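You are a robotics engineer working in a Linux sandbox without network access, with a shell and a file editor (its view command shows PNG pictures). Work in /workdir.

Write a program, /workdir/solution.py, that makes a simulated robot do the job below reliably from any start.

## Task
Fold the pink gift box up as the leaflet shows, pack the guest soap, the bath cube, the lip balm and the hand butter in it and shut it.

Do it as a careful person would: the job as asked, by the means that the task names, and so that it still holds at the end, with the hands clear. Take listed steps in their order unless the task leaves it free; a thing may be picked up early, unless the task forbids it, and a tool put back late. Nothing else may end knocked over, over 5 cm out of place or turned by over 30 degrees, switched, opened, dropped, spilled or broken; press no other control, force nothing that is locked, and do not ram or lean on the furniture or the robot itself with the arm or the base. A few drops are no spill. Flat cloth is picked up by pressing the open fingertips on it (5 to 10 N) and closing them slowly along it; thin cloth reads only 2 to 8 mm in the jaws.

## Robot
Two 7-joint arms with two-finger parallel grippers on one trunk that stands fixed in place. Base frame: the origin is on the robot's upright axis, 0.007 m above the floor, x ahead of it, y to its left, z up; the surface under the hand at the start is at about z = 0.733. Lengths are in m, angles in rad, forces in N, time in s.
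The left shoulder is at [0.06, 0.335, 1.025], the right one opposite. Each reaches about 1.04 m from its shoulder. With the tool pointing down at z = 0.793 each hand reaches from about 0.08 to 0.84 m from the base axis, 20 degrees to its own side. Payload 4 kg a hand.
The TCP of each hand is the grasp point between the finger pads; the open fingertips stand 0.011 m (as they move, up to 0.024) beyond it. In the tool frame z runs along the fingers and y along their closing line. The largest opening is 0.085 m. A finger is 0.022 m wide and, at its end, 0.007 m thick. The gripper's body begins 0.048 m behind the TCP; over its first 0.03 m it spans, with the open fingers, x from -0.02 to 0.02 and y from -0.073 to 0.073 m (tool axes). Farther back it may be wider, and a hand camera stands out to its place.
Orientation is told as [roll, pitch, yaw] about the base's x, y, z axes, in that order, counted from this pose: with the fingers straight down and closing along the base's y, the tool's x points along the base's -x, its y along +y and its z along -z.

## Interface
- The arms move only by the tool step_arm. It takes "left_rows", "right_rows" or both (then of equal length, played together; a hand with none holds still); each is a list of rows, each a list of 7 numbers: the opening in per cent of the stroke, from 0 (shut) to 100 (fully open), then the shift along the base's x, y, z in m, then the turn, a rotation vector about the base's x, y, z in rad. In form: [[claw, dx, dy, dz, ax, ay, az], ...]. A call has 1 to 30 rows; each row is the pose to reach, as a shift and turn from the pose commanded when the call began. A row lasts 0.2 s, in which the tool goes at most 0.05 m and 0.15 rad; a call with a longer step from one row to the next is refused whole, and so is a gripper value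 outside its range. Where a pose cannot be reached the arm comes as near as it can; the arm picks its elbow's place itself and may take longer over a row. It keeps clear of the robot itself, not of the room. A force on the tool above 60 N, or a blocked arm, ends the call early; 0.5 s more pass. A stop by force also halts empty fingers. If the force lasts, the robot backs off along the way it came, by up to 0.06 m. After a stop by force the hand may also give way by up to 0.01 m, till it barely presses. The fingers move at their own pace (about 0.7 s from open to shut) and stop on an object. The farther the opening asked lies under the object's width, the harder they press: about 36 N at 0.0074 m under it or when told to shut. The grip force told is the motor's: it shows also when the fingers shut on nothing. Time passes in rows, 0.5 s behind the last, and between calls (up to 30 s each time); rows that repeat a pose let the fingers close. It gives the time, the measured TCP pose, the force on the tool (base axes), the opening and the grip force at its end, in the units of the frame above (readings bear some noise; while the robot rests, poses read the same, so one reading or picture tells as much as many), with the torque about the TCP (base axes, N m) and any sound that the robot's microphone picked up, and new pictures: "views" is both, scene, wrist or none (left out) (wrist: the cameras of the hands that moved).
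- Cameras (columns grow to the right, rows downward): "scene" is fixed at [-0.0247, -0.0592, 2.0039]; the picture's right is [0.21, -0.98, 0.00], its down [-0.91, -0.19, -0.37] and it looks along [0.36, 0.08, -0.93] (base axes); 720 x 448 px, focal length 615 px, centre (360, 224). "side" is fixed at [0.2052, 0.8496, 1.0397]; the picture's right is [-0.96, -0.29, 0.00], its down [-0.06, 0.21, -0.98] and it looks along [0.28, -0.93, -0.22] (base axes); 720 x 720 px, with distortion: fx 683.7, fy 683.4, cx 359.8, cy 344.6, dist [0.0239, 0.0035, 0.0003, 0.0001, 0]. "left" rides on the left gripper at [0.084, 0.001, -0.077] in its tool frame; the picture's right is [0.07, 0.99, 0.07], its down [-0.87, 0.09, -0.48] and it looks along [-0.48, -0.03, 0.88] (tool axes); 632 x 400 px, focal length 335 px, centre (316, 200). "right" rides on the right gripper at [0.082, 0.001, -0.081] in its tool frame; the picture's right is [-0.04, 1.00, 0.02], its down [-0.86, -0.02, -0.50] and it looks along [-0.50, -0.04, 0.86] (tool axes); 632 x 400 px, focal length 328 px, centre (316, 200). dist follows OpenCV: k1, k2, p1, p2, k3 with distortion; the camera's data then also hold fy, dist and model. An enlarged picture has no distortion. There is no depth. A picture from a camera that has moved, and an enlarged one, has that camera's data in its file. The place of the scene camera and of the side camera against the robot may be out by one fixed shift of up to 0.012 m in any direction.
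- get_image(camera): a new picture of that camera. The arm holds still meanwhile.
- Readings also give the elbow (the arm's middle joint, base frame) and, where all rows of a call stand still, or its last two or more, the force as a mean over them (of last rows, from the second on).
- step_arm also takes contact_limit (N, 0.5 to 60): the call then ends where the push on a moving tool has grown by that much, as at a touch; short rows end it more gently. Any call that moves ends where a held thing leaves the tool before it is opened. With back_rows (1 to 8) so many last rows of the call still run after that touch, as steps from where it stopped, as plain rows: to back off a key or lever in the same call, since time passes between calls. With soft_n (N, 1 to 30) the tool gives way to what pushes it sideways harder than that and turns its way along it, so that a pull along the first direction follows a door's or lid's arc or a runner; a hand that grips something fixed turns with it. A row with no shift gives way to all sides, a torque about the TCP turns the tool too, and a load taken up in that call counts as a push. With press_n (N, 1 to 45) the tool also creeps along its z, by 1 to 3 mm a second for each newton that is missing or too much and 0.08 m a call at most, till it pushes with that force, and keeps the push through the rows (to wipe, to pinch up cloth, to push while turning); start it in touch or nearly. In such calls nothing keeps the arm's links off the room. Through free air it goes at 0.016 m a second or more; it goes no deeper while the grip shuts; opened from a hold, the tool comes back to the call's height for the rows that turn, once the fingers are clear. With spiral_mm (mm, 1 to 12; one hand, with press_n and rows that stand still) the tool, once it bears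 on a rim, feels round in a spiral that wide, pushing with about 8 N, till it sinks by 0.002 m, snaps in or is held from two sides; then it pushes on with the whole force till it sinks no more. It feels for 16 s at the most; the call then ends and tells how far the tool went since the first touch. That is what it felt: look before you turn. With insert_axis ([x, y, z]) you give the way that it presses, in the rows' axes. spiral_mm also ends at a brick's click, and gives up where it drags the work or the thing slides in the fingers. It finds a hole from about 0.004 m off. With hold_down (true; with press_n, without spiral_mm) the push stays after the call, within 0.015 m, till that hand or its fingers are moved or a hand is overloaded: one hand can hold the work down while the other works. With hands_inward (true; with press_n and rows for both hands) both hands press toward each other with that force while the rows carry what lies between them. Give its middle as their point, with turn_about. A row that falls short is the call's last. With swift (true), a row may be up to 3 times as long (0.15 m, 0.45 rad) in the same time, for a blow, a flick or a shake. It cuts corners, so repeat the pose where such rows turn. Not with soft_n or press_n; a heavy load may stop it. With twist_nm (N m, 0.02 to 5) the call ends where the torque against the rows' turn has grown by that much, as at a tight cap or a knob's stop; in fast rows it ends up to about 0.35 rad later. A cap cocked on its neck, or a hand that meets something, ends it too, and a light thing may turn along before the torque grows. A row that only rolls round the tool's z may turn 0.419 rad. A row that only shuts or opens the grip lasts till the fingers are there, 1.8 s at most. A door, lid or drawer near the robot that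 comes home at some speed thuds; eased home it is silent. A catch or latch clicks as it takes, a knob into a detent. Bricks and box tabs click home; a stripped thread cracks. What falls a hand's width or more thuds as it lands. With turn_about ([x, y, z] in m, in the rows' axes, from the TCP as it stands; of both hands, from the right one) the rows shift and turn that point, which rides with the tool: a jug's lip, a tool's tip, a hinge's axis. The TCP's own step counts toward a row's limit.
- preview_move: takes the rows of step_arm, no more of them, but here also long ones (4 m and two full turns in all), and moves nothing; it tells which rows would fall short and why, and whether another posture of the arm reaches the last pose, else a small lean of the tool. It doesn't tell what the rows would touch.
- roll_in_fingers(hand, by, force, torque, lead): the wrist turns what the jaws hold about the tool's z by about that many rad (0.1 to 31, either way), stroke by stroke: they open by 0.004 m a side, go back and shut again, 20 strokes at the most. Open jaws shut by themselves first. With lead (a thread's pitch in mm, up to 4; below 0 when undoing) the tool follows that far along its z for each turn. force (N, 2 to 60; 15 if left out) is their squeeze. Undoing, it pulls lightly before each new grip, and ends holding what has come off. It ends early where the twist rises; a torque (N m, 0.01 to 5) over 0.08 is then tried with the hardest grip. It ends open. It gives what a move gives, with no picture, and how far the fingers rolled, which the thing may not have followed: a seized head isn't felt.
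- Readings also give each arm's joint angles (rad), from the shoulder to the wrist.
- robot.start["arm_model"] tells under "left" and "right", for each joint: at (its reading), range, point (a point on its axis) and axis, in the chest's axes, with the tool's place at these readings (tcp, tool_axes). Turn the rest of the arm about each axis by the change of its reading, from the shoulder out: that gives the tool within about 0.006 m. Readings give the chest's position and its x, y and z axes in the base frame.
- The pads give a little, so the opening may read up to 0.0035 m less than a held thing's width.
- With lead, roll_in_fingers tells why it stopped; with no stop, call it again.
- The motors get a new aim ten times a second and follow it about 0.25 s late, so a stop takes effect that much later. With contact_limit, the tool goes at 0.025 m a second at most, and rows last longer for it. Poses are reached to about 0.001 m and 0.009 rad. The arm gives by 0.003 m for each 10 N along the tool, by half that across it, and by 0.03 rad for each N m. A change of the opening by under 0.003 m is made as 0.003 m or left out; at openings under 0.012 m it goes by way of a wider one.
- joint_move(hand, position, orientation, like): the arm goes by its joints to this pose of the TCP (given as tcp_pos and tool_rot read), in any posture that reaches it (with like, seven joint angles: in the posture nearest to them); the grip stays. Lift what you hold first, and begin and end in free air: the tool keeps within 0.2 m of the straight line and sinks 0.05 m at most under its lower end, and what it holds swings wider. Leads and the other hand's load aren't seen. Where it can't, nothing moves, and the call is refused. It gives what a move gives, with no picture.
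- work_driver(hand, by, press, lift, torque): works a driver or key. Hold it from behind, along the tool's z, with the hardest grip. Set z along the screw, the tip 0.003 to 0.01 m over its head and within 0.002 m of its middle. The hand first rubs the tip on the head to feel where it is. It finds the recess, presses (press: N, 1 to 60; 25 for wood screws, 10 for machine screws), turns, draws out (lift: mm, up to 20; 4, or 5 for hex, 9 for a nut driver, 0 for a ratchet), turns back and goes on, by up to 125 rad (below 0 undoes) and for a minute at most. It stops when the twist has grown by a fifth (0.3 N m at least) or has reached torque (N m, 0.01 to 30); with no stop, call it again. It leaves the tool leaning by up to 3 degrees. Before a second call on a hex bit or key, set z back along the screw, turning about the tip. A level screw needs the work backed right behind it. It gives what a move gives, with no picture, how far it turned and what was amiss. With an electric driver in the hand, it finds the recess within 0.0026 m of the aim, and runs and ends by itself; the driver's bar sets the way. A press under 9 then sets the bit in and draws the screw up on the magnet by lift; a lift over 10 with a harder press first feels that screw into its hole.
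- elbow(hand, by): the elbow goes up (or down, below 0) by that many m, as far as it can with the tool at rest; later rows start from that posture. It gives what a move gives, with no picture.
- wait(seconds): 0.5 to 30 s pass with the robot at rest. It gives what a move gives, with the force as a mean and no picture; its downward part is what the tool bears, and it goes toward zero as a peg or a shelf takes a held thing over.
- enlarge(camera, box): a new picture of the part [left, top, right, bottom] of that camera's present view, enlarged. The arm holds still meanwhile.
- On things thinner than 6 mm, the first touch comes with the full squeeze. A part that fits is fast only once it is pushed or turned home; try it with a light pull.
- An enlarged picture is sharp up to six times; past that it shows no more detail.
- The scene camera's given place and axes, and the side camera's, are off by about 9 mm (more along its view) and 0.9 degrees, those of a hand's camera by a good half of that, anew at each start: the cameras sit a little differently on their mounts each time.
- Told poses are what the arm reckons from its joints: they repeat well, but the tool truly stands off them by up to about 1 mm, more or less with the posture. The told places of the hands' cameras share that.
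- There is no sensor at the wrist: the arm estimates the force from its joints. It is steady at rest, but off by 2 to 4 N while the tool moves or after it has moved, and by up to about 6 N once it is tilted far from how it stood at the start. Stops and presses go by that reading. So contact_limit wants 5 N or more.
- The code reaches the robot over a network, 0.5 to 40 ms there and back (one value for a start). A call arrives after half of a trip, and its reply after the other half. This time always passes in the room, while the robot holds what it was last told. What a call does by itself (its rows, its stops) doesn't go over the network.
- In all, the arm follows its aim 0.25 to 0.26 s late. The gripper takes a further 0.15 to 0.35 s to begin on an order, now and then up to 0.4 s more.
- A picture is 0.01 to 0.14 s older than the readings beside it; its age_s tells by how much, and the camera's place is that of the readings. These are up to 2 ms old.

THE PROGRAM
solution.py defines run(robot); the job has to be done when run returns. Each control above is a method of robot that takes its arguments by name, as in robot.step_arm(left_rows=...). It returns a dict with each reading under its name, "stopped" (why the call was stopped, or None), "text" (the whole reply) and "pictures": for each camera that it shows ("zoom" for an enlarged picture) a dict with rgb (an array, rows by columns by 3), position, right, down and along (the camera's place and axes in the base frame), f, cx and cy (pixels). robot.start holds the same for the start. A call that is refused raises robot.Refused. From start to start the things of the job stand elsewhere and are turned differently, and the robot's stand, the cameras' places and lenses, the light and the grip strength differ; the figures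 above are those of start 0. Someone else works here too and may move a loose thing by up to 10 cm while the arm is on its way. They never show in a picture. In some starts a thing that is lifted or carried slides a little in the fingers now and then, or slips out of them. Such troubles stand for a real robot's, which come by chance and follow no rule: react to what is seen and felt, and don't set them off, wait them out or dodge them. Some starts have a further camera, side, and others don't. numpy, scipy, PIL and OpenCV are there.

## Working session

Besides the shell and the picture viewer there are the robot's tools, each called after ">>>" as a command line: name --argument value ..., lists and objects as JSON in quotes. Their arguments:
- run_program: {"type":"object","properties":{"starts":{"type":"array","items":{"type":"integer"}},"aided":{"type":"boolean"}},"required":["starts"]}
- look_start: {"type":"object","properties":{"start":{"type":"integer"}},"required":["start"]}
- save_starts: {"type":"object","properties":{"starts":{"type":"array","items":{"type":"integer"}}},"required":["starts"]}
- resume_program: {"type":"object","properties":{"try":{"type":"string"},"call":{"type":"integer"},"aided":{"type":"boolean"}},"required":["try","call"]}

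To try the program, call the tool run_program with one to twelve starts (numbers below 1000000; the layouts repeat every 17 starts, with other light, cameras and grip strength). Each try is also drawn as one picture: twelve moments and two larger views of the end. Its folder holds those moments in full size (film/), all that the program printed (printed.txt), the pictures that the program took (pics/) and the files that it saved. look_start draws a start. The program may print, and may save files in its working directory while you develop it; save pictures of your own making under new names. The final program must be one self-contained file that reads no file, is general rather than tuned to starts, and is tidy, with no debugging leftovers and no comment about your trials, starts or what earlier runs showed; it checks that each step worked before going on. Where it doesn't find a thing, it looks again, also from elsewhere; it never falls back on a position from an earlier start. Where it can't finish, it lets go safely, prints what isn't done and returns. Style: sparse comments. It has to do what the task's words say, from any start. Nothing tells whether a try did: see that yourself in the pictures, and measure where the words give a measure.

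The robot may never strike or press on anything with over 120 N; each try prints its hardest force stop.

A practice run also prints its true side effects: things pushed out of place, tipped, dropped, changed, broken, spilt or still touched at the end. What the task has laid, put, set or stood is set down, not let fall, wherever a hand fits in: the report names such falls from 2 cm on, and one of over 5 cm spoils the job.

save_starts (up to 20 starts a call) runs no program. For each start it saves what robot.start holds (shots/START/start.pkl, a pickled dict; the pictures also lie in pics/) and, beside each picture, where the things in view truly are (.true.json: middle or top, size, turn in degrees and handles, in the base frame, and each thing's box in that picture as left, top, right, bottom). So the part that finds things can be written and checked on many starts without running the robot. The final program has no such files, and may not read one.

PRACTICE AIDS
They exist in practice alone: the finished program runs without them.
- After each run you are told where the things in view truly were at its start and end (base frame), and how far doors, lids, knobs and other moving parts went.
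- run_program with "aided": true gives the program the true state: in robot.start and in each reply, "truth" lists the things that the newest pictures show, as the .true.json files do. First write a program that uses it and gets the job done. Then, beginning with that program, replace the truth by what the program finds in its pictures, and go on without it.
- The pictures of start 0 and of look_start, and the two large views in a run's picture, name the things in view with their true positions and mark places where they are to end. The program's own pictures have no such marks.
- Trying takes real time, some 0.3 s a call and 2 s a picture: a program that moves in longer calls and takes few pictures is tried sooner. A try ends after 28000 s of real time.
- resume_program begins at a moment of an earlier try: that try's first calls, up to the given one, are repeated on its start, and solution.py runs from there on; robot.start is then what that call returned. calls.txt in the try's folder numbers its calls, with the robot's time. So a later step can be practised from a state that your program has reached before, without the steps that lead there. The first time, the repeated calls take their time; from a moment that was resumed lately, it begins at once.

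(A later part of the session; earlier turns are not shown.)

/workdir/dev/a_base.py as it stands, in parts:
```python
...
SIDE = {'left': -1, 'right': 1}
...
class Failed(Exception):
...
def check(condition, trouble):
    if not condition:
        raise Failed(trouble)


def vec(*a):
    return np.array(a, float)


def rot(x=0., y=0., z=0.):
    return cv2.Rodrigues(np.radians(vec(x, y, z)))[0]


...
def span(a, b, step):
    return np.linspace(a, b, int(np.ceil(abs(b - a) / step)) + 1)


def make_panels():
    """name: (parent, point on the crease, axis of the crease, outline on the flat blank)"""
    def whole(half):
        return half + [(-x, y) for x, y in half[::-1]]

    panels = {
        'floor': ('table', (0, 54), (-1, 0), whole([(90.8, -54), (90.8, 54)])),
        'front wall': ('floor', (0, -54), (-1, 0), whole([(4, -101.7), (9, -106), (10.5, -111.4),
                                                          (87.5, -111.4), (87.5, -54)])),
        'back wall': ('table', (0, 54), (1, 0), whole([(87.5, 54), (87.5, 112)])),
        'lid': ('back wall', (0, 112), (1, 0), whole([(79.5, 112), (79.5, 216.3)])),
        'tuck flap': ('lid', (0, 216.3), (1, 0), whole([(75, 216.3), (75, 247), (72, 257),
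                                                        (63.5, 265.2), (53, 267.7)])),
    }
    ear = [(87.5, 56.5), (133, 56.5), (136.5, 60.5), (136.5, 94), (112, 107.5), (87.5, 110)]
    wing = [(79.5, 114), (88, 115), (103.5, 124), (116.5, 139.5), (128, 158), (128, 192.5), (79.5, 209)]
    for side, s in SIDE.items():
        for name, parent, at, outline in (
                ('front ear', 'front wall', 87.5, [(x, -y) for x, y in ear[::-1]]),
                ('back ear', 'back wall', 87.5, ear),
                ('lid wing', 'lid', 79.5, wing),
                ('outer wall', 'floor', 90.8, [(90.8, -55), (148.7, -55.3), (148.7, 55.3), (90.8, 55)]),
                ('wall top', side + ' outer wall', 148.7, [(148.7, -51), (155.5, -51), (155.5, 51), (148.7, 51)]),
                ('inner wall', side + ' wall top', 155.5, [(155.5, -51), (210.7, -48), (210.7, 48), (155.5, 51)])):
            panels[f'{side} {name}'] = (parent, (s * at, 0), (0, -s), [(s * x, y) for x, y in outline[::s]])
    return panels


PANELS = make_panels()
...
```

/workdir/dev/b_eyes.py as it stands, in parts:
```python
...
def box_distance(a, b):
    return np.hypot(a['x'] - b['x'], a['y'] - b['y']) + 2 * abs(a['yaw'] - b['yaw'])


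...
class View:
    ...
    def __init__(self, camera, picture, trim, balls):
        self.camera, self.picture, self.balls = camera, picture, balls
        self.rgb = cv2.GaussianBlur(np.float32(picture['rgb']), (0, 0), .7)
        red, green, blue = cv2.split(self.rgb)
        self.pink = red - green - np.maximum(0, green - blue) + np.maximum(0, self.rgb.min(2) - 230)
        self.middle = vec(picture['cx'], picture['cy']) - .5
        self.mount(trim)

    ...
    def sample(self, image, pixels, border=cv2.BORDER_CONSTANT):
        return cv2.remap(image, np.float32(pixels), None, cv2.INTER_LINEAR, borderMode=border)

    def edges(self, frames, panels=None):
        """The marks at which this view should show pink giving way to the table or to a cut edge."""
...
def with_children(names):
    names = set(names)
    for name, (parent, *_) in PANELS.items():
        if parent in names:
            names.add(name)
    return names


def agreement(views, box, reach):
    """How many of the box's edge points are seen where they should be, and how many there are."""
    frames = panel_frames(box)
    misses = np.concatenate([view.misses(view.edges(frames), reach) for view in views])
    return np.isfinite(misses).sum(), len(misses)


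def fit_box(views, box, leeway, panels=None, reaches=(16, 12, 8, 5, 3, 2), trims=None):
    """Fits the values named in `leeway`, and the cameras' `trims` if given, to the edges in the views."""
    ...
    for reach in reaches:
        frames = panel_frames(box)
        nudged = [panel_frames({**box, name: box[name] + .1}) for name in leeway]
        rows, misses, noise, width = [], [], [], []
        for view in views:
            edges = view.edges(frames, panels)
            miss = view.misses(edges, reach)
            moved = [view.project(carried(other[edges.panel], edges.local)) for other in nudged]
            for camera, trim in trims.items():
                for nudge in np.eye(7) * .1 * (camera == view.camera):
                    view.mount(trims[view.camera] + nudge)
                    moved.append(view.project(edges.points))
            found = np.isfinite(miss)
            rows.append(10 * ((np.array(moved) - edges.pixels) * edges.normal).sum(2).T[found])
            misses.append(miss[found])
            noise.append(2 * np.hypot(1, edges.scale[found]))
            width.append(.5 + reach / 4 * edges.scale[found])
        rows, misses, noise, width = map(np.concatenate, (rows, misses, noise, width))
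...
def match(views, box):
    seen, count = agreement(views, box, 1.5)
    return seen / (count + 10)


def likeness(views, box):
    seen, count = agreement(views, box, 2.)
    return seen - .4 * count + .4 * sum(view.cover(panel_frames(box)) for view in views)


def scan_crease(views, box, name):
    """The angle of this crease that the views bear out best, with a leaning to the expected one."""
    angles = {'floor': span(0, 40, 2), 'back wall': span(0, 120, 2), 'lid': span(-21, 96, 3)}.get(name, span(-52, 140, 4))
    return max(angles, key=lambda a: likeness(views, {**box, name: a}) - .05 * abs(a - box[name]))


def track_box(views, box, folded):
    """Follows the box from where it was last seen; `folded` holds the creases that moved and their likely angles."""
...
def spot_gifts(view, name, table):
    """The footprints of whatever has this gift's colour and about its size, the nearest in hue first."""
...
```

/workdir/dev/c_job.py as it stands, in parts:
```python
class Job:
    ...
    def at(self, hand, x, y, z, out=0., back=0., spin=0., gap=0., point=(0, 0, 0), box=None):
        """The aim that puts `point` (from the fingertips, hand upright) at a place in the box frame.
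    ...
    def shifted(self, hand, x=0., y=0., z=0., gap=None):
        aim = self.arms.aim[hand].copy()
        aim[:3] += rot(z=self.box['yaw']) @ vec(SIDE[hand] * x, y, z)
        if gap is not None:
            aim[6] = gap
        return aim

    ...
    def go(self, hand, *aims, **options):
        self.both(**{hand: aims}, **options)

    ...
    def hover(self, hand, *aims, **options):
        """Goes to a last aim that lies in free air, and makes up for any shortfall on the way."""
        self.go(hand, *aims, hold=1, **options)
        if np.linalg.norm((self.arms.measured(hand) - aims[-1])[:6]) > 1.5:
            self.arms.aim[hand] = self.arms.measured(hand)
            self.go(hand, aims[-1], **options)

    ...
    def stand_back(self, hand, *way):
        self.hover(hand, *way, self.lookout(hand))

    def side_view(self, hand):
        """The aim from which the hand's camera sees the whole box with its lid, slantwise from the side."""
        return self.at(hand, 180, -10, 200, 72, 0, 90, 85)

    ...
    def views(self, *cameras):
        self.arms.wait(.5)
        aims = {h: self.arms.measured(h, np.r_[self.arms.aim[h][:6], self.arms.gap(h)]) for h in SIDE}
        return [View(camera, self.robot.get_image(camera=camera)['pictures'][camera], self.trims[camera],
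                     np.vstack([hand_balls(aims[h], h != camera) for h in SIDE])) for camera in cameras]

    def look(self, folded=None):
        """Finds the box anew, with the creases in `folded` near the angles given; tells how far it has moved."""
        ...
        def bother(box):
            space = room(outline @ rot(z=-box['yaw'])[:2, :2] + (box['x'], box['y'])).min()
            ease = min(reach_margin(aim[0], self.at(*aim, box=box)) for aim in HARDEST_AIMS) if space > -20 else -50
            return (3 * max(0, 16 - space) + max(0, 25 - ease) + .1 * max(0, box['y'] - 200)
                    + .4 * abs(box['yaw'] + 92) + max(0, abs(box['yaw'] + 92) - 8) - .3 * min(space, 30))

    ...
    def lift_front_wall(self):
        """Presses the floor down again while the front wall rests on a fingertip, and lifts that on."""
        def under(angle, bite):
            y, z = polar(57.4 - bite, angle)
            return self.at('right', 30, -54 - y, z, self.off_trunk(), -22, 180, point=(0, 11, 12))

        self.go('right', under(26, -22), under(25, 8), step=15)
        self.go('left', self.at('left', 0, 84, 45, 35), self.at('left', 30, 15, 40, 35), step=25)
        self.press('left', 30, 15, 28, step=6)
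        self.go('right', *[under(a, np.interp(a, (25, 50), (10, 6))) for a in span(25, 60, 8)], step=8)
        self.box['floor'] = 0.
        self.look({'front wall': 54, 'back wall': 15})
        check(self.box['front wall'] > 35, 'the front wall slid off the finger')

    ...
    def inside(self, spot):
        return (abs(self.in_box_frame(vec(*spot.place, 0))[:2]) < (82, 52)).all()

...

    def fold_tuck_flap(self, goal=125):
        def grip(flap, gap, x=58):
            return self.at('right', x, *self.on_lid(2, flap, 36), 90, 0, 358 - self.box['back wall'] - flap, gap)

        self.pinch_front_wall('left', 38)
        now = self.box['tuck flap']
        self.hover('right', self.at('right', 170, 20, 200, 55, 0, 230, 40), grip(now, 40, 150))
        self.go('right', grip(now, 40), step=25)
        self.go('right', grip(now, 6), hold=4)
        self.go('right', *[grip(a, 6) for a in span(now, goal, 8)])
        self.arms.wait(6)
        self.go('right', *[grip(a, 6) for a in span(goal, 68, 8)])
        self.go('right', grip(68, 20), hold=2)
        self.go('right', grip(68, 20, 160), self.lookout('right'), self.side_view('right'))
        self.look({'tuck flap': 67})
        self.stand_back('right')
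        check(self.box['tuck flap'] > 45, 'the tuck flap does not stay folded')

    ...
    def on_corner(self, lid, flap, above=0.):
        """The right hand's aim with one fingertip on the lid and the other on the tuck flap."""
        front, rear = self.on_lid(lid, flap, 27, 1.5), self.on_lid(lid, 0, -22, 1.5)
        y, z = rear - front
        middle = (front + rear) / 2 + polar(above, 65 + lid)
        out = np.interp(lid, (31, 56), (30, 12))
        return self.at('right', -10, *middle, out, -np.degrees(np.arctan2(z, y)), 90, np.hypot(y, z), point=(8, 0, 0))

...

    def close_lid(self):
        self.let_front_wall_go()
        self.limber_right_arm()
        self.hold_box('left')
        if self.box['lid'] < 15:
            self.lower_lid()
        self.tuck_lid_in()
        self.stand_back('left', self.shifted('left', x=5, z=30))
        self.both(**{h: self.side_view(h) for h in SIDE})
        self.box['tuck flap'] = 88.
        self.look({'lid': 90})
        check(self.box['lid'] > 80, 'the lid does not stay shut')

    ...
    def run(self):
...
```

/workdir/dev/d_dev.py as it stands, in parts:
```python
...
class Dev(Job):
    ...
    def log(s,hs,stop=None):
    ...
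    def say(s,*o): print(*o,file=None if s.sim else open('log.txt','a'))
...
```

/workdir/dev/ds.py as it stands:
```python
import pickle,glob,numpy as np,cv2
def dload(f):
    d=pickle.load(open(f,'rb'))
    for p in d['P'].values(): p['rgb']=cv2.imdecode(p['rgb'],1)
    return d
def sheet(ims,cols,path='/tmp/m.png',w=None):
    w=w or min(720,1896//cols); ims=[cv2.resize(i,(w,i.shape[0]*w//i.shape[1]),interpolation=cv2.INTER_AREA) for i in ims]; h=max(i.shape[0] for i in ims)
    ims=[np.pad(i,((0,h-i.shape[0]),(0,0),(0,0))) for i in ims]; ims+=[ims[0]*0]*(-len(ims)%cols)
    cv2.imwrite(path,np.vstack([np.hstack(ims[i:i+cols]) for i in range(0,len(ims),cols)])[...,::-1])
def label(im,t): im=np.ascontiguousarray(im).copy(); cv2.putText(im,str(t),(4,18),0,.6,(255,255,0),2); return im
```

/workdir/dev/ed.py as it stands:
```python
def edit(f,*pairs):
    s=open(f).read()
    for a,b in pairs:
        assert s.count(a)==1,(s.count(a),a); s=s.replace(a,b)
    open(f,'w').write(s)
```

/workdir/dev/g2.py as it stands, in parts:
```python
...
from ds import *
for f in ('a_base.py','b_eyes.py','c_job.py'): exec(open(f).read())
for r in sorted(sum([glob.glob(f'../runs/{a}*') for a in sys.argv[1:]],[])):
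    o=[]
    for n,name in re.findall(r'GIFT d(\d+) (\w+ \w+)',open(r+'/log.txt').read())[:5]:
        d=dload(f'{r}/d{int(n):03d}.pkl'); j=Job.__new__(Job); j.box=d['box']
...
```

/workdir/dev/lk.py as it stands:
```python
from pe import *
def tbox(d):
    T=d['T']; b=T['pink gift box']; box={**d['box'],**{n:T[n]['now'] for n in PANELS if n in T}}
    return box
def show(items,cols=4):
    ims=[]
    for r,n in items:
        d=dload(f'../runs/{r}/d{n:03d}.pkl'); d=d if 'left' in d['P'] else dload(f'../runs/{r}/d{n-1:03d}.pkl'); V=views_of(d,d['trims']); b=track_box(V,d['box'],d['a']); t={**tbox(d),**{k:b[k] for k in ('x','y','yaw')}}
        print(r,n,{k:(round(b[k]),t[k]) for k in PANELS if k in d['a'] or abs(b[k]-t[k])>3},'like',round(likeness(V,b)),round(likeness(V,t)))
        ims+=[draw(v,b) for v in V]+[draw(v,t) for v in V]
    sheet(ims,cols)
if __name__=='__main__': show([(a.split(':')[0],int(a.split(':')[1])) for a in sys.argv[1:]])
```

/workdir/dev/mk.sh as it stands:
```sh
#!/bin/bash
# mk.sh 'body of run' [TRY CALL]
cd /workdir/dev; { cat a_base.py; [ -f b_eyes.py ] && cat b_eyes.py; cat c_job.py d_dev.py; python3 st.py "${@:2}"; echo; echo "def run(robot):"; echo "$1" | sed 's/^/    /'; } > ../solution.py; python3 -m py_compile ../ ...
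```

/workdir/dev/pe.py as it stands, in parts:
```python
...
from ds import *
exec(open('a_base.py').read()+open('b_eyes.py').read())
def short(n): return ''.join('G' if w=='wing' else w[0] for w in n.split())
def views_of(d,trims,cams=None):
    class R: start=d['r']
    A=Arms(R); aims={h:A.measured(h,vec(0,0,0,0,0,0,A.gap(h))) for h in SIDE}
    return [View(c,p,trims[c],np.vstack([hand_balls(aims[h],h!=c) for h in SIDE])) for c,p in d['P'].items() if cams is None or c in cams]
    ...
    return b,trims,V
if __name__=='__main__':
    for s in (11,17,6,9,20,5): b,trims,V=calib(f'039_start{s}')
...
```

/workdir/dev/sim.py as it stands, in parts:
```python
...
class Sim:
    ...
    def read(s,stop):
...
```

View /tmp/m.png

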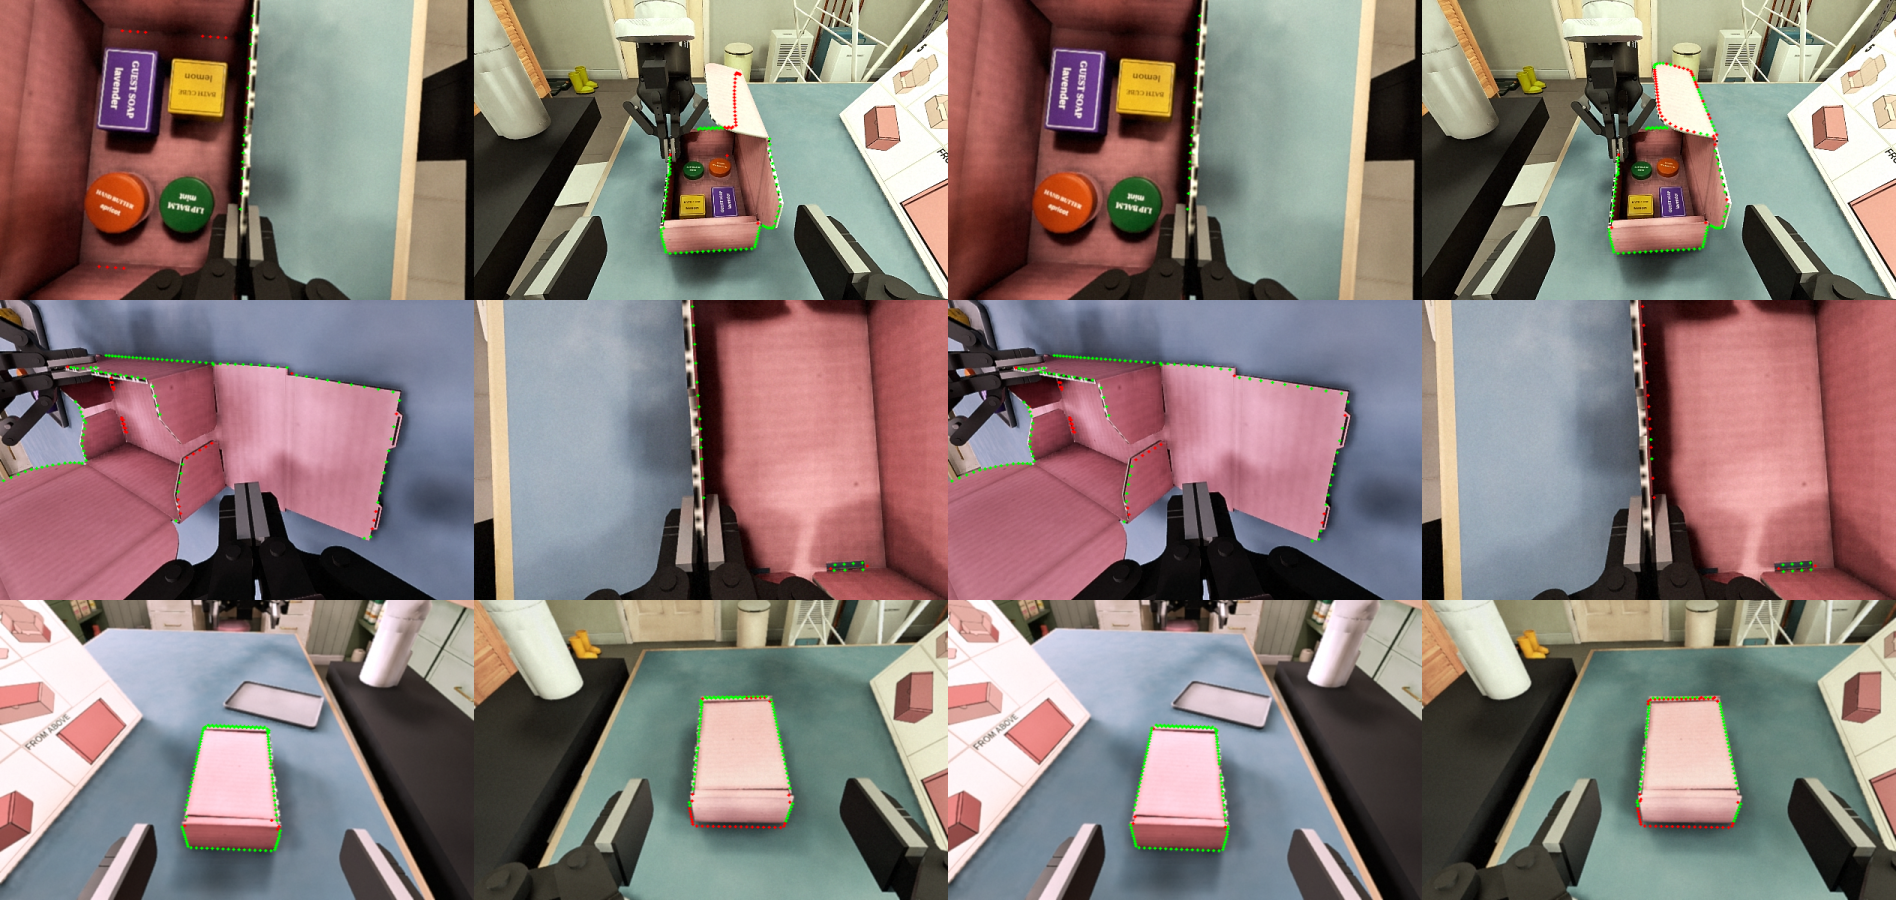

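```bash
cd /workdir/dev && cat > e4.py <<'E'
from pe import *
import re
def looks(batch,pat):
    for r in sorted(glob.glob(f'../runs/{batch}*')):
        for n in re.findall(r'LOOK d(\d+) '+pat,open(r+'/log.txt').read()):
            n=int(n); d=dload(f'{r}/d{n:03d}.pkl'); d=d if 'left' in d['P'] else dload(f'{r}/d{n-1:03d}.pkl')
            yield r[8:],d
def pink2(v):
    r,g,b=cv2.split(v.rgb); sat=np.clip((r-235)/15,0,1)
    return r-g-np.maximum(0,g-b)*(1-sat)+np.maximum(np.maximum(0,v.rgb.min(2)-230),18*sat)
if __name__=='__main__':
  for pat,name,A in (('tuck_flap','tuck flap',(0,12,24,36,48,60,68,76)),('close_lid','lid',(60,70,75,80,83,86,90,93))):
    for r,d in looks('047',pat):
        V=views_of(d,d['trims']); b={**d['box'],**d['a']}; b=fit_box(V,b,{'x':8,'y':8,'yaw':3},set(PANELS)-with_children(d['a']))
        o=[]
        for k in range(2):
            L=np.array([likeness(V,{**b,name:a}) for a in A]); o.append((L-L.max()).round().astype(int).tolist())
            if k==0: M=np.array([np.subtract(*agreement(V,{**b,name:a},2.)) for a in A]); m=(M-M.max()).tolist()
            for v in V: v.pink=pink2(v)
        print(r[-3:],*o,'miss',m)
E
python3 e4.py; python3 - <<'E'
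import json,numpy as np
exec(open('/workdir/dev/a_base.py').read())
for r in ('047_start205','047_start206'):
  for l in open(f'/workdir/runs/{r}/states.txt'):
    d=json.loads(l)
    if d['fn']=='lift_side' and d['t']<330:
        b=d['box']; t=d['T']['pink gift box']; print(r[-3:],d['t'],t['tilt'],((np.array(t['centre'])*1000-(b['x'],b['y'],b['z']))@rot(z=b['yaw'])).round(),[d['T'][k]['now'] for k in ('left outer wall','left wall top','left inner wall')],((np.array(d['T']['left inner wall']['centre'])*1000-(b['x'],b['y'],b['z']))@rot(z=b['yaw'])).round())
E
```

```text
201 [-30, -26, -14, -21, -23, -19, 0, -7] [-46, -41, -31, -39, -39, -32, 0, -7] miss [-11, -13, -7, -27, -27, -21, 0, -4]
202 [-21, -15, 0, -15, -17, -17, -15, -13] [-34, -27, -13, -28, -27, -23, -16, 0] miss [-26, -23, 0, -32, -31, -28, -25, -19]
202 [-47, -40, -24, -20, -21, -18, 0, -2] [-70, -63, -47, -43, -40, -32, -2, 0] miss [-43, -37, -5, -27, -27, -22, -1, 0]
204 [-30, -27, -23, -25, -26, -18, -17, 0] [-30, -28, -23, -25, -26, -18, -18, 0] miss [-6, -7, -9, -19, -24, -18, -17, 0]
205 [-25, -22, -12, -28, -24, -18, -15, 0] [-25, -22, -12, -27, -24, -18, -15, 0] miss [-23, -22, 0, -35, -31, -26, -23, -9]
206 [-46, -42, -17, -39, -36, -28, 0, -12] [-41, -38, -12, -35, -32, -26, 0, -3] miss [-33, -34, 0, -42, -38, -33, -5, -14]
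207 [-46, -40, -36, -45, -39, -31, -15, 0] [-45, -40, -36, -46, -42, -34, -17, 0] miss [-23, -22, -17, -37, -35, -31, -15, 0]
208 [-36, -23, -19, -32, -28, -23, -15, 0] [-33, -20, -16, -33, -29, -24, -17, 0] miss [-19, -12, -1, -30, -26, -23, -16, 0]
201 [-94, -84, -66, -16, -4, -14, -1, 0] [-94, -84, -68, -19, -4, -14, -2, 0] miss [-107, -98, -76, -27, -3, -7, 0, 0]
202 [-130, -113, -100, 0, -20, -37, -27, -25] [-109, -91, -78, -3, -2, -11, -3, 0] miss [-119, -107, -86, -17, -2, -1, -2, 0]
204 [-107, -91, -66, 0, -7, -37, -15, -12] [-105, -89, -65, 0, -4, -34, -12, -9] miss [-120, -103, -73, -9, -1, -2, -1, 0]
205 [-93, -80, -54, 0, 0, -10, -8, -7] [-92, -79, -54, -1, 0, -10, -5, -4] miss [-118, -102, -66, -7, -3, 0, 0, 0]
206 [-104, -95, -82, -26, 0, -19, -11, -8] [-104, -93, -83, -28, 0, -16, -8, -5] miss [-116, -107, -93, -38, -1, -2, -1, 0]
207 [-113, -98, -72, 0, -14, -23, -20, -18] [-104, -87, -63, -1, 0, -13, -8, -7] miss [-117, -106, -74, -13, -6, -4, -1, 0]
208 [-108, -96, -80, -14, 0, -27, -8, -5] [-110, -95, -76, -23, 0, -28, -8, -5] miss [-118, -107, -90, -42, -3, 0, -4, -2]
205 278.6 1 [2. 0. 3.] [0.0, 0.1, -0.0] [-182.    0.    3.]
205 279.8 1 [2. 0. 3.] [0.0, 0.1, -0.0] [-182.    0.    3.]
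205 280.7 0 [-1.  1.  2.] [0.1, 0.1, -0.0] [-185.   -0.    3.]
205 282.2 0 [-1.  1.  2.] [0.1, 0.1, -0.0] [-185.   -0.    3.]
205 283.2 0 [-1.  1.  2.] [0.1, 0.1, -0.0] [-185.   -0.    3.]
205 283.2 0 [ 1. -1.  2.] [0.1, 0.1, -0.0] [-183.   -2.    3.]
205 308.8 9 [-2. -1. 21.] [0.1, 0.1, -0.0] [-184.   -2.   50.]
205 309.9 9 [-2. -1. 21.] [0.2, 0.1, -0.0] [-184.   -1.   50.]
205 310.8 0 [-0. -1.  3.] [13.4, 7.1, 6.2] [-179.    0.   33.]
205 312.4 0 [1. 0. 3.] [40.1, 8.6, 7.7] [-154.    1.   70.]
205 313.4 0 [1. 0. 3.] [40.1, 8.5, 7.6] [-154.    1.   70.]
205 313.4 0 [ 1. -1.  3.] [40.1, 8.5, 7.6] [-154.   -2.   70.]
206 279.5 9 [-2.  1. 22.] [0.4, 1.1, 0.0] [-184.    0.   52.]
206 280.7 9 [-3.  1. 22.] [0.4, 1.1, 0.0] [-184.    0.   52.]
206 281.6 0 [-1.  0.  3.] [13.6, 7.0, 6.1] [-180.    0.   33.]
206 283.1 0 [-1.  0.  3.] [40.2, 8.9, 7.9] [-155.    1.   71.]
206 284.1 0 [-1.  0.  3.] [40.5, 8.7, 7.8] [-155.    1.   71.]
206 284.1 0 [-3. -2.  3.] [40.5, 8.7, 7.8] [-157.   -0.   71.]
206 310.9 9 [ 3.  0. 19.] [38.4, 1.3, 1.4] [-168.    2.   53.]
206 312.8 9 [ 3.  0. 19.] [38.4, 1.3, 1.4] [-168.    3.   53.]
206 313.7 0 [1. 0. 2.] [38.4, 1.3, 1.4] [-162.   -2.   61.]
206 315.5 0 [1. 0. 2.] [38.4, 1.3, 1.4] [-162.   -2.   61.]
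206 316.5 0 [1. 0. 2.] [38.4, 1.3, 1.4] [-162.   -2.   61.]
206 316.5 0 [ 1. -0.  2.] [38.4, 1.3, 1.4] [-162.   -0.   61.]
```

```bash
cd /workdir/dev && cp b_eyes.py /tmp/b_old.py && python3 - <<'E'
from ed import edit
edit('b_eyes.py',("        self.pink = red - green - np.maximum(0, green - blue) + np.maximum(0, self.rgb.min(2) - 230)\n",
"""        glare = np.clip((red - 235) / 15, 0, 1)
        self.pink = red - green - np.maximum(0, green - blue - 35 * glare) + 20 * glare
"""),("- .05 * abs(a - box[name])","- .15 * abs(a - box[name])"))
edit('c_job.py',("def side_view(self, hand):","def side_view(self, hand, z):"),("self.at(hand, 180, -10, 200, 72, 0, 90, 85)","self.at(hand, 180, -10, z, 72, 0, 90, 85)"),("self.side_view('right'))","self.side_view('right', 200))"),("self.side_view(h) for","self.side_view(h, 130) for"),("check(self.box['lid'] > 80,","check(self.box['lid'] > 78,"))
E
cat > e5.py <<'E'
import os; os.environ['OMP_NUM_THREADS']='1'; os.environ['OPENBLAS_NUM_THREADS']='1'
import pe,sys,re,glob,collections,numpy as np,cv2
cv2.setNumThreads(1)
from ds import *
exec(open(sys.argv[1]).read(),pe.__dict__)
E=collections.defaultdict(list)
for r in sorted(sum([glob.glob(f'../runs/{a}*') for a in sys.argv[2:]],[])):
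    for n,fn in re.findall(r'LOOK d(\d+) (\S+)',open(r+'/log.txt').read()):
        n=int(n); d=dload(f'{r}/d{n:03d}.pkl'); d=d if 'left' in d['P'] else dload(f'{r}/d{n-1:03d}.pkl')
        if not d['a']: continue
        V=pe.views_of(d,d['trims']); b=pe.track_box(V,d['box'],d['a']); T=d['T']; c=np.array(T['pink gift box']['centre'])*1000
        ang=max([abs(b[k]-T[k]['now']) for k in d['a'] if k in T]+[0])
        E[fn].append((np.hypot(b['x']-c[0],b['y']-c[1]),ang,pe.match(V,b)))
        if ang>12: print(r[8:],n,fn,round(ang))
for k,v in E.items(): v=np.array(v); print(k,len(v),'pos %.1f/%.1f ang %.1f/%.1f match %.2f/%.2f'%(v[:,0].mean(),v[:,0].max(),v[:,1].mean(),v[:,1].max(),v[:,2].mean(),v[:,2].min()))
E
(timeout 560 python3 e5.py /tmp/b_old.py 047 046_start1 046_start20[03] 044 > /tmp/o1 2>&1 &  timeout 560 python3 e5.py b_eyes.py 047 046_start1 046_start20[03] 044 > /tmp/o2 2>&1; wait); cat /tmp/o1; echo; cat /tmp/o2
```

```text
044_start107 17 ront_wall 100
044_start107 19 attempt 17
044_start107 20 attempt 17
046_start109 64 close_lid 13
046_start109 65 attempt 14
046_start203 13 ront_wall 68
047_start202 62 tuck_flap 47
ck_crease 23 pos 2.8/4.3 ang 0.0/0.0 match 0.84/0.43
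ront_wall 46 pos 0.9/3.2 ang 4.1/99.9 match 0.84/0.62
back_wall 44 pos 1.0/2.4 ang 0.7/2.1 match 0.90/0.80
fold_ears 44 pos 1.0/2.6 ang 1.4/2.3 match 0.89/0.77
lift_side 67 pos 2.1/6.7 ang 1.4/6.7 match 0.84/0.68
ease_side 22 pos 1.1/3.3 ang 0.4/1.2 match 0.91/0.86
fold 22 pos 1.2/2.7 ang 2.2/3.7 match 0.93/0.89
tuck_flap 21 pos 1.4/3.2 ang 5.3/46.7 match 0.80/0.68
fold_wing 40 pos 1.2/2.4 ang 0.5/1.6 match 0.81/0.67
lower_lid 20 pos 0.9/2.3 ang 0.6/1.6 match 0.86/0.75
close_lid 21 pos 1.6/3.2 ang 5.7/13.5 match 0.89/0.79
attempt 5 pos 0.9/1.9 ang 9.8/16.7 match 0.85/0.74

044_start107 17 ront_wall 100
044_start107 19 attempt 16
044_start107 20 attempt 16
046_start109 64 close_lid 13
046_start109 65 attempt 14
ck_crease 23 pos 2.4/3.4 ang 0.0/0.0 match 0.90/0.81
ront_wall 46 pos 1.0/3.3 ang 2.7/100.5 match 0.88/0.70
back_wall 44 pos 1.0/2.4 ang 0.7/2.2 match 0.91/0.82
fold_ears 44 pos 1.0/2.6 ang 1.3/2.3 match 0.89/0.78
lift_side 67 pos 2.1/6.6 ang 1.3/6.7 match 0.83/0.66
ease_side 22 pos 1.1/3.3 ang 0.4/1.3 match 0.90/0.85
fold 22 pos 1.2/2.8 ang 2.2/3.5 match 0.93/0.89
tuck_flap 21 pos 1.4/3.1 ang 2.7/9.3 match 0.82/0.71
fold_wing 40 pos 1.2/2.4 ang 0.6/1.7 match 0.82/0.69
lower_lid 20 pos 0.9/2.3 ang 0.8/1.9 match 0.88/0.80
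close_lid 21 pos 1.6/3.0 ang 5.5/13.4 match 0.89/0.79
attempt 5 pos 0.9/1.9 ang 10.2/16.4 match 0.85/0.74
```

```bash
cd /workdir/dev && python3 lk.py 044_start107:17 046_start203:13; python3 - <<'E'
from e4 import *
for b in ('044_start107','046','047'):
  for r,d in looks(b,'ront_wall'):
    if 'back wall' not in d['a']: continue
    V=views_of(d,d['trims']); b={**d['box'],**d['a']}; b=fit_box(V,b,{'x':8,'y':8,'yaw':3},set(PANELS)-with_children(d['a']))
    c=np.array(d['T']['pink gift box']['centre'])*1000
    L=np.array([likeness(V,{**b,'front wall':a}) for a in (-44,-20,0,20,40,52,56,60,64,80,120)]); t=track_box(V,d['box'],d['a'])
    print(r,(L-L.max()).round().astype(int).tolist(),np.round([b['x']-c[0],b['y']-c[1]]),round(match(V,t),2))
E
```

```text
044_start107 17 {'front wall': (59, 58.8), 'back wall': (116, 16.0)} like 1184 1167
046_start203 13 {'front wall': (55, 54.9), 'back wall': (17, 15.8)} like 1249 1249
044_start107 [-123, -46, -65, -66, -58, -31, -11, 0, -34, -192, -410] [ 1. -0.] 0.76
046_start102 [-135, -57, -63, -65, -56, -36, -12, 0, -39, -227, -441] [ 0. -1.] 0.89
046_start107 [-120, -45, -65, -63, -52, -17, -3, 0, -43, -179, -412] [ 1. -0.] 0.9
046_start109 [-144, -58, -73, -77, -59, -7, 0, -38, -60, -213, -437] [1. 1.] 0.75
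046_start116 [-110, -53, -80, -87, -80, -53, -29, 0, -31, -131, -389] [-0. -0.] 0.92
046_start200 [-71, -48, -70, -82, -68, -27, -2, 0, -44, -126, -294] [-0. -0.] 0.93
046_start201 [-105, -79, -95, -101, -84, -53, -22, 0, -25, -260, -431] [-1. -0.] 0.75
046_start202 [-114, -87, -107, -108, -90, -42, -10, 0, -72, -342, -454] [ 0. -1.] 0.91
046_start203 [-124, -35, -45, -57, -46, -9, 0, -21, -50, -142, -398] [-0. -1.] 0.7
047_start201 [-116, -84, -104, -109, -91, -55, -17, 0, -50, -298, -443] [-1. -0.] 0.8
047_start202 [-120, -89, -108, -113, -99, -62, -19, 0, -64, -350, -462] [ 0. -0.] 0.91
047_start204 [-128, -66, -91, -93, -80, -40, -16, 0, -58, -335, -490] [ 0. -0.] 0.93
047_start205 [-140, -66, -61, -57, -48, -15, 0, -13, -47, -182, -409] [-0.  1.] 0.9
047_start206 [-84, -60, -79, -76, -59, -27, 0, -15, -48, -205, -404] [-0. -1.] 0.93
047_start207 [-125, -51, -75, -76, -62, -35, -11, 0, -40, -148, -405] [-1.  0.] 0.82
047_start208 [-109, -36, -56, -60, -51, -10, 0, -28, -51, -143, -371] [-0. -2.] 0.92
```

View /tmp/m.png

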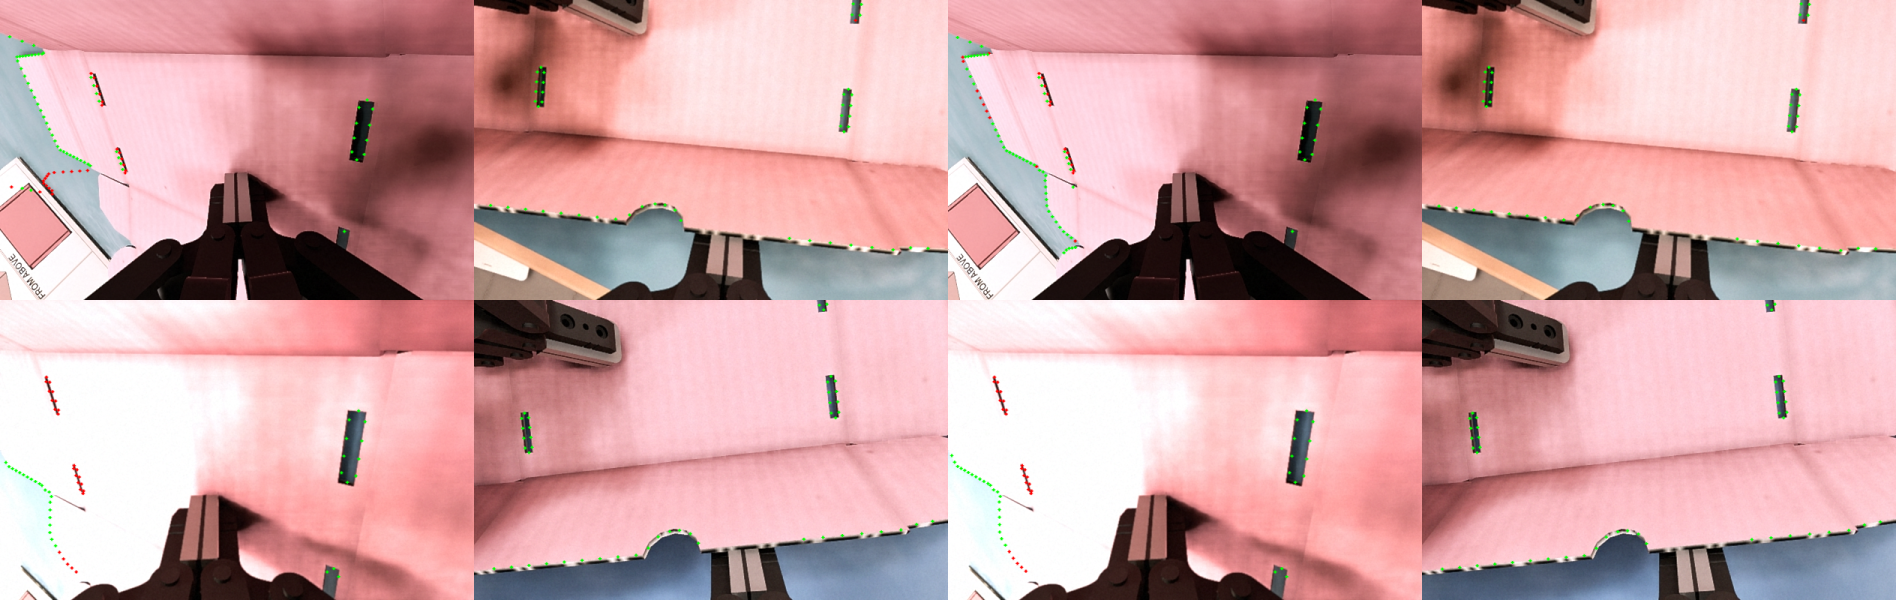

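```bash
cd /workdir/dev && python3 - <<'E'
from ed import edit
edit('c_job.py',("""        self.box['floor'] = 0.
        self.look({'front wall': 54, 'back wall': 15})
""","""        self.box.update({'floor': 0., 'back wall': self.box['floor']})
        self.look({'front wall': 54})
"""))
E
cat > fin.sh <<'E'
#!/bin/bash
cd /workdir/dev; { cat a_base.py b_eyes.py c_job.py; printf '\n\ndef run(robot):\n    Job(robot).run()\n'; } > ${1:-../solution.py}; python3 -m py_compile ${1:-../solution.py}
E
chmod +x fin.sh; ./fin.sh /tmp/fin.py; awk 'length>120 {print FILENAME": "FNR": "$0}' a_base.py b_eyes.py c_job.py; python3 - <<'E'
import ast,re
s=open('/tmp/fin.py').read(); t=ast.parse(s)
for n in ast.walk(t):
    if isinstance(n,(ast.FunctionDef,ast.ClassDef)) and len(re.findall(r'\b'+n.name+r'\b',s))<2: print('unused',n.name)
    if isinstance(n,(ast.Import,ast.ImportFrom)):
        for a in n.names:
            if len(re.findall(r'\b'+(a.asname or a.name)+r'\b',s))<2: print('unused',a.name)
    if isinstance(n,ast.FunctionDef):
        names=[x.id for x in ast.walk(n) if isinstance(x,ast.Name) and isinstance(x.ctx,ast.Load)]
        for x in ast.walk(n):
            v=x.id if isinstance(x,ast.Name) and isinstance(x.ctx,ast.Store) else x.arg if isinstance(x,ast.arg) else None
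            if v and v not in names and v not in('_','self'): print('unused var',n.name,v)
for n in t.body:
    if isinstance(n,ast.Assign) and len(re.findall(r'\b'+n.targets[0].id+r'\b',s))<2: print('unused',n.targets[0].id)
E
```

```text
b_eyes.py: 144:         line = self.sample(self.pink, edges.pixels[:, None] + steps[:, None] * edges.normal[:, None], cv2.BORDER_REPLICATE)
b_eyes.py: 217:     angles = {'floor': span(0, 40, 2), 'back wall': span(0, 120, 2), 'lid': span(-21, 96, 3)}.get(name, span(-52, 140, 4))
c_job.py: 165:         goal = min(near, key=lambda box: bother(box) + .03 * np.hypot(box['x'] - self.box['x'], box['y'] - self.box['y']))
c_job.py: 328:             self.stand_back(hand, self.at(hand, 70, -54, 85, 28, 0, 90, 30), self.at(hand, 130, -54, 130, 35, 0, 90, 30))
c_job.py: 589:             found = any(self.inside(spot) for view in self.views(*SIDE) for spot in spot_gifts(view, name, self.box['z']))
c_job.py: 625:         self.go('left', self.shifted('left', z=2), *[self.at('left', 40, -54, z, 28, 0, 90, box=goal) for z in (38, 36)],
c_job.py: 693:         self.hover('right', self.on_corner(lids[0], 45, 35) + vec(0, -60, 15, 0, 0, 0, 0), self.on_corner(lids[0], 45, 30))
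unused var fit_box trim
unused var fit_box trim
unused var fit_box trim
```

```bash
cd /workdir/dev && python3 - <<'E'
from ed import edit
edit('b_eyes.py',("        line = self.sample(self.pink, edges.pixels[:, None] + steps[:, None] * edges.normal[:, None], cv2.BORDER_REPLICATE)\n",
"        pixels = edges.pixels[:, None] + steps[:, None] * edges.normal[:, None]\n        line = self.sample(self.pink, pixels, cv2.BORDER_REPLICATE)\n"),
("    angles = {'floor': span(0, 40, 2), 'back wall': span(0, 120, 2), 'lid': span(-21, 96, 3)}.get(name, span(-52, 140, 4))\n",
"    angles = span(*{'floor': (0, 40, 2), 'back wall': (0, 120, 2), 'lid': (-21, 96, 3)}.get(name, (-52, 140, 4)))\n"),
("for camera, trim in trims.items():\n                for nudge","for camera in trims:\n                for nudge"))
edit('c_job.py',("        goal = min(near, key=lambda box: bother(box) + .03 * np.hypot(box['x'] - self.box['x'], box['y'] - self.box['y']))\n",
"        goal = min(near, key=lambda box: bother(box) + .03 * box_distance(box, self.box))\n"),
("            self.stand_back(hand, self.at(hand, 70, -54, 85, 28, 0, 90, 30), self.at(hand, 130, -54, 130, 35, 0, 90, 30))\n",
"            self.stand_back(hand, self.at(hand, 70, -54, 85, 28, 0, 90, 30),\n                            self.at(hand, 130, -54, 130, 35, 0, 90, 30))\n"),
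("            found = any(self.inside(spot) for view in self.views(*SIDE) for spot in spot_gifts(view, name, self.box['z']))\n",
"            spots = [spot for view in self.views(*SIDE) for spot in spot_gifts(view, name, self.box['z'])]\n            found = any(map(self.inside, spots))\n"),
("""        self.go('left', self.shifted('left', z=2), *[self.at('left', 40, -54, z, 28, 0, 90, box=goal) for z in (38, 36)],
                step=12)
""","""        way = [self.at('left', 40, -54, z, 28, 0, 90, box=goal) for z in (38, 36)]
        self.go('left', self.shifted('left', z=2), *way, step=12)
"""),
("        self.hover('right', self.on_corner(lids[0], 45, 35) + vec(0, -60, 15, 0, 0, 0, 0), self.on_corner(lids[0], 45, 30))\n",
"        beside = self.on_corner(lids[0], 45, 35) + vec(0, -60, 15, 0, 0, 0, 0)\n        self.hover('right', beside, self.on_corner(lids[0], 45, 30))\n"))
open('d_dev.py','a').write('''class Dropper(Dev):
    dropped=()
    def put(s,name):
        if name in s.dropped: return Dev.put(s,name)
        k=int(abs(s.robot.start['left_tcp_pos'][0])*1e4); x=(150,118,60,100,135)[(k+len(s.dropped))%5]; s.dropped+=(name,); gap=s.arms.aim['right'][6]
        way=[s.at('right',a,-12,z,0,-14,0,gap) for a,z in ((160,56),(135,96),(x,np.interp(x,(135,160),(96,56)))) if a>=x]
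        s.go('right',s.shifted('right',z=40),*way,step=35); s.go('right',s.shifted('right',gap=gap+12),hold=3); s.go('right',s.shifted('right',gap=gap),hold=3)
        s.say('DROP',name,x); raise Failed('dropped')
''')
E
./mk.sh 'Dropper(robot).run()'
```

```text
(no output)
```

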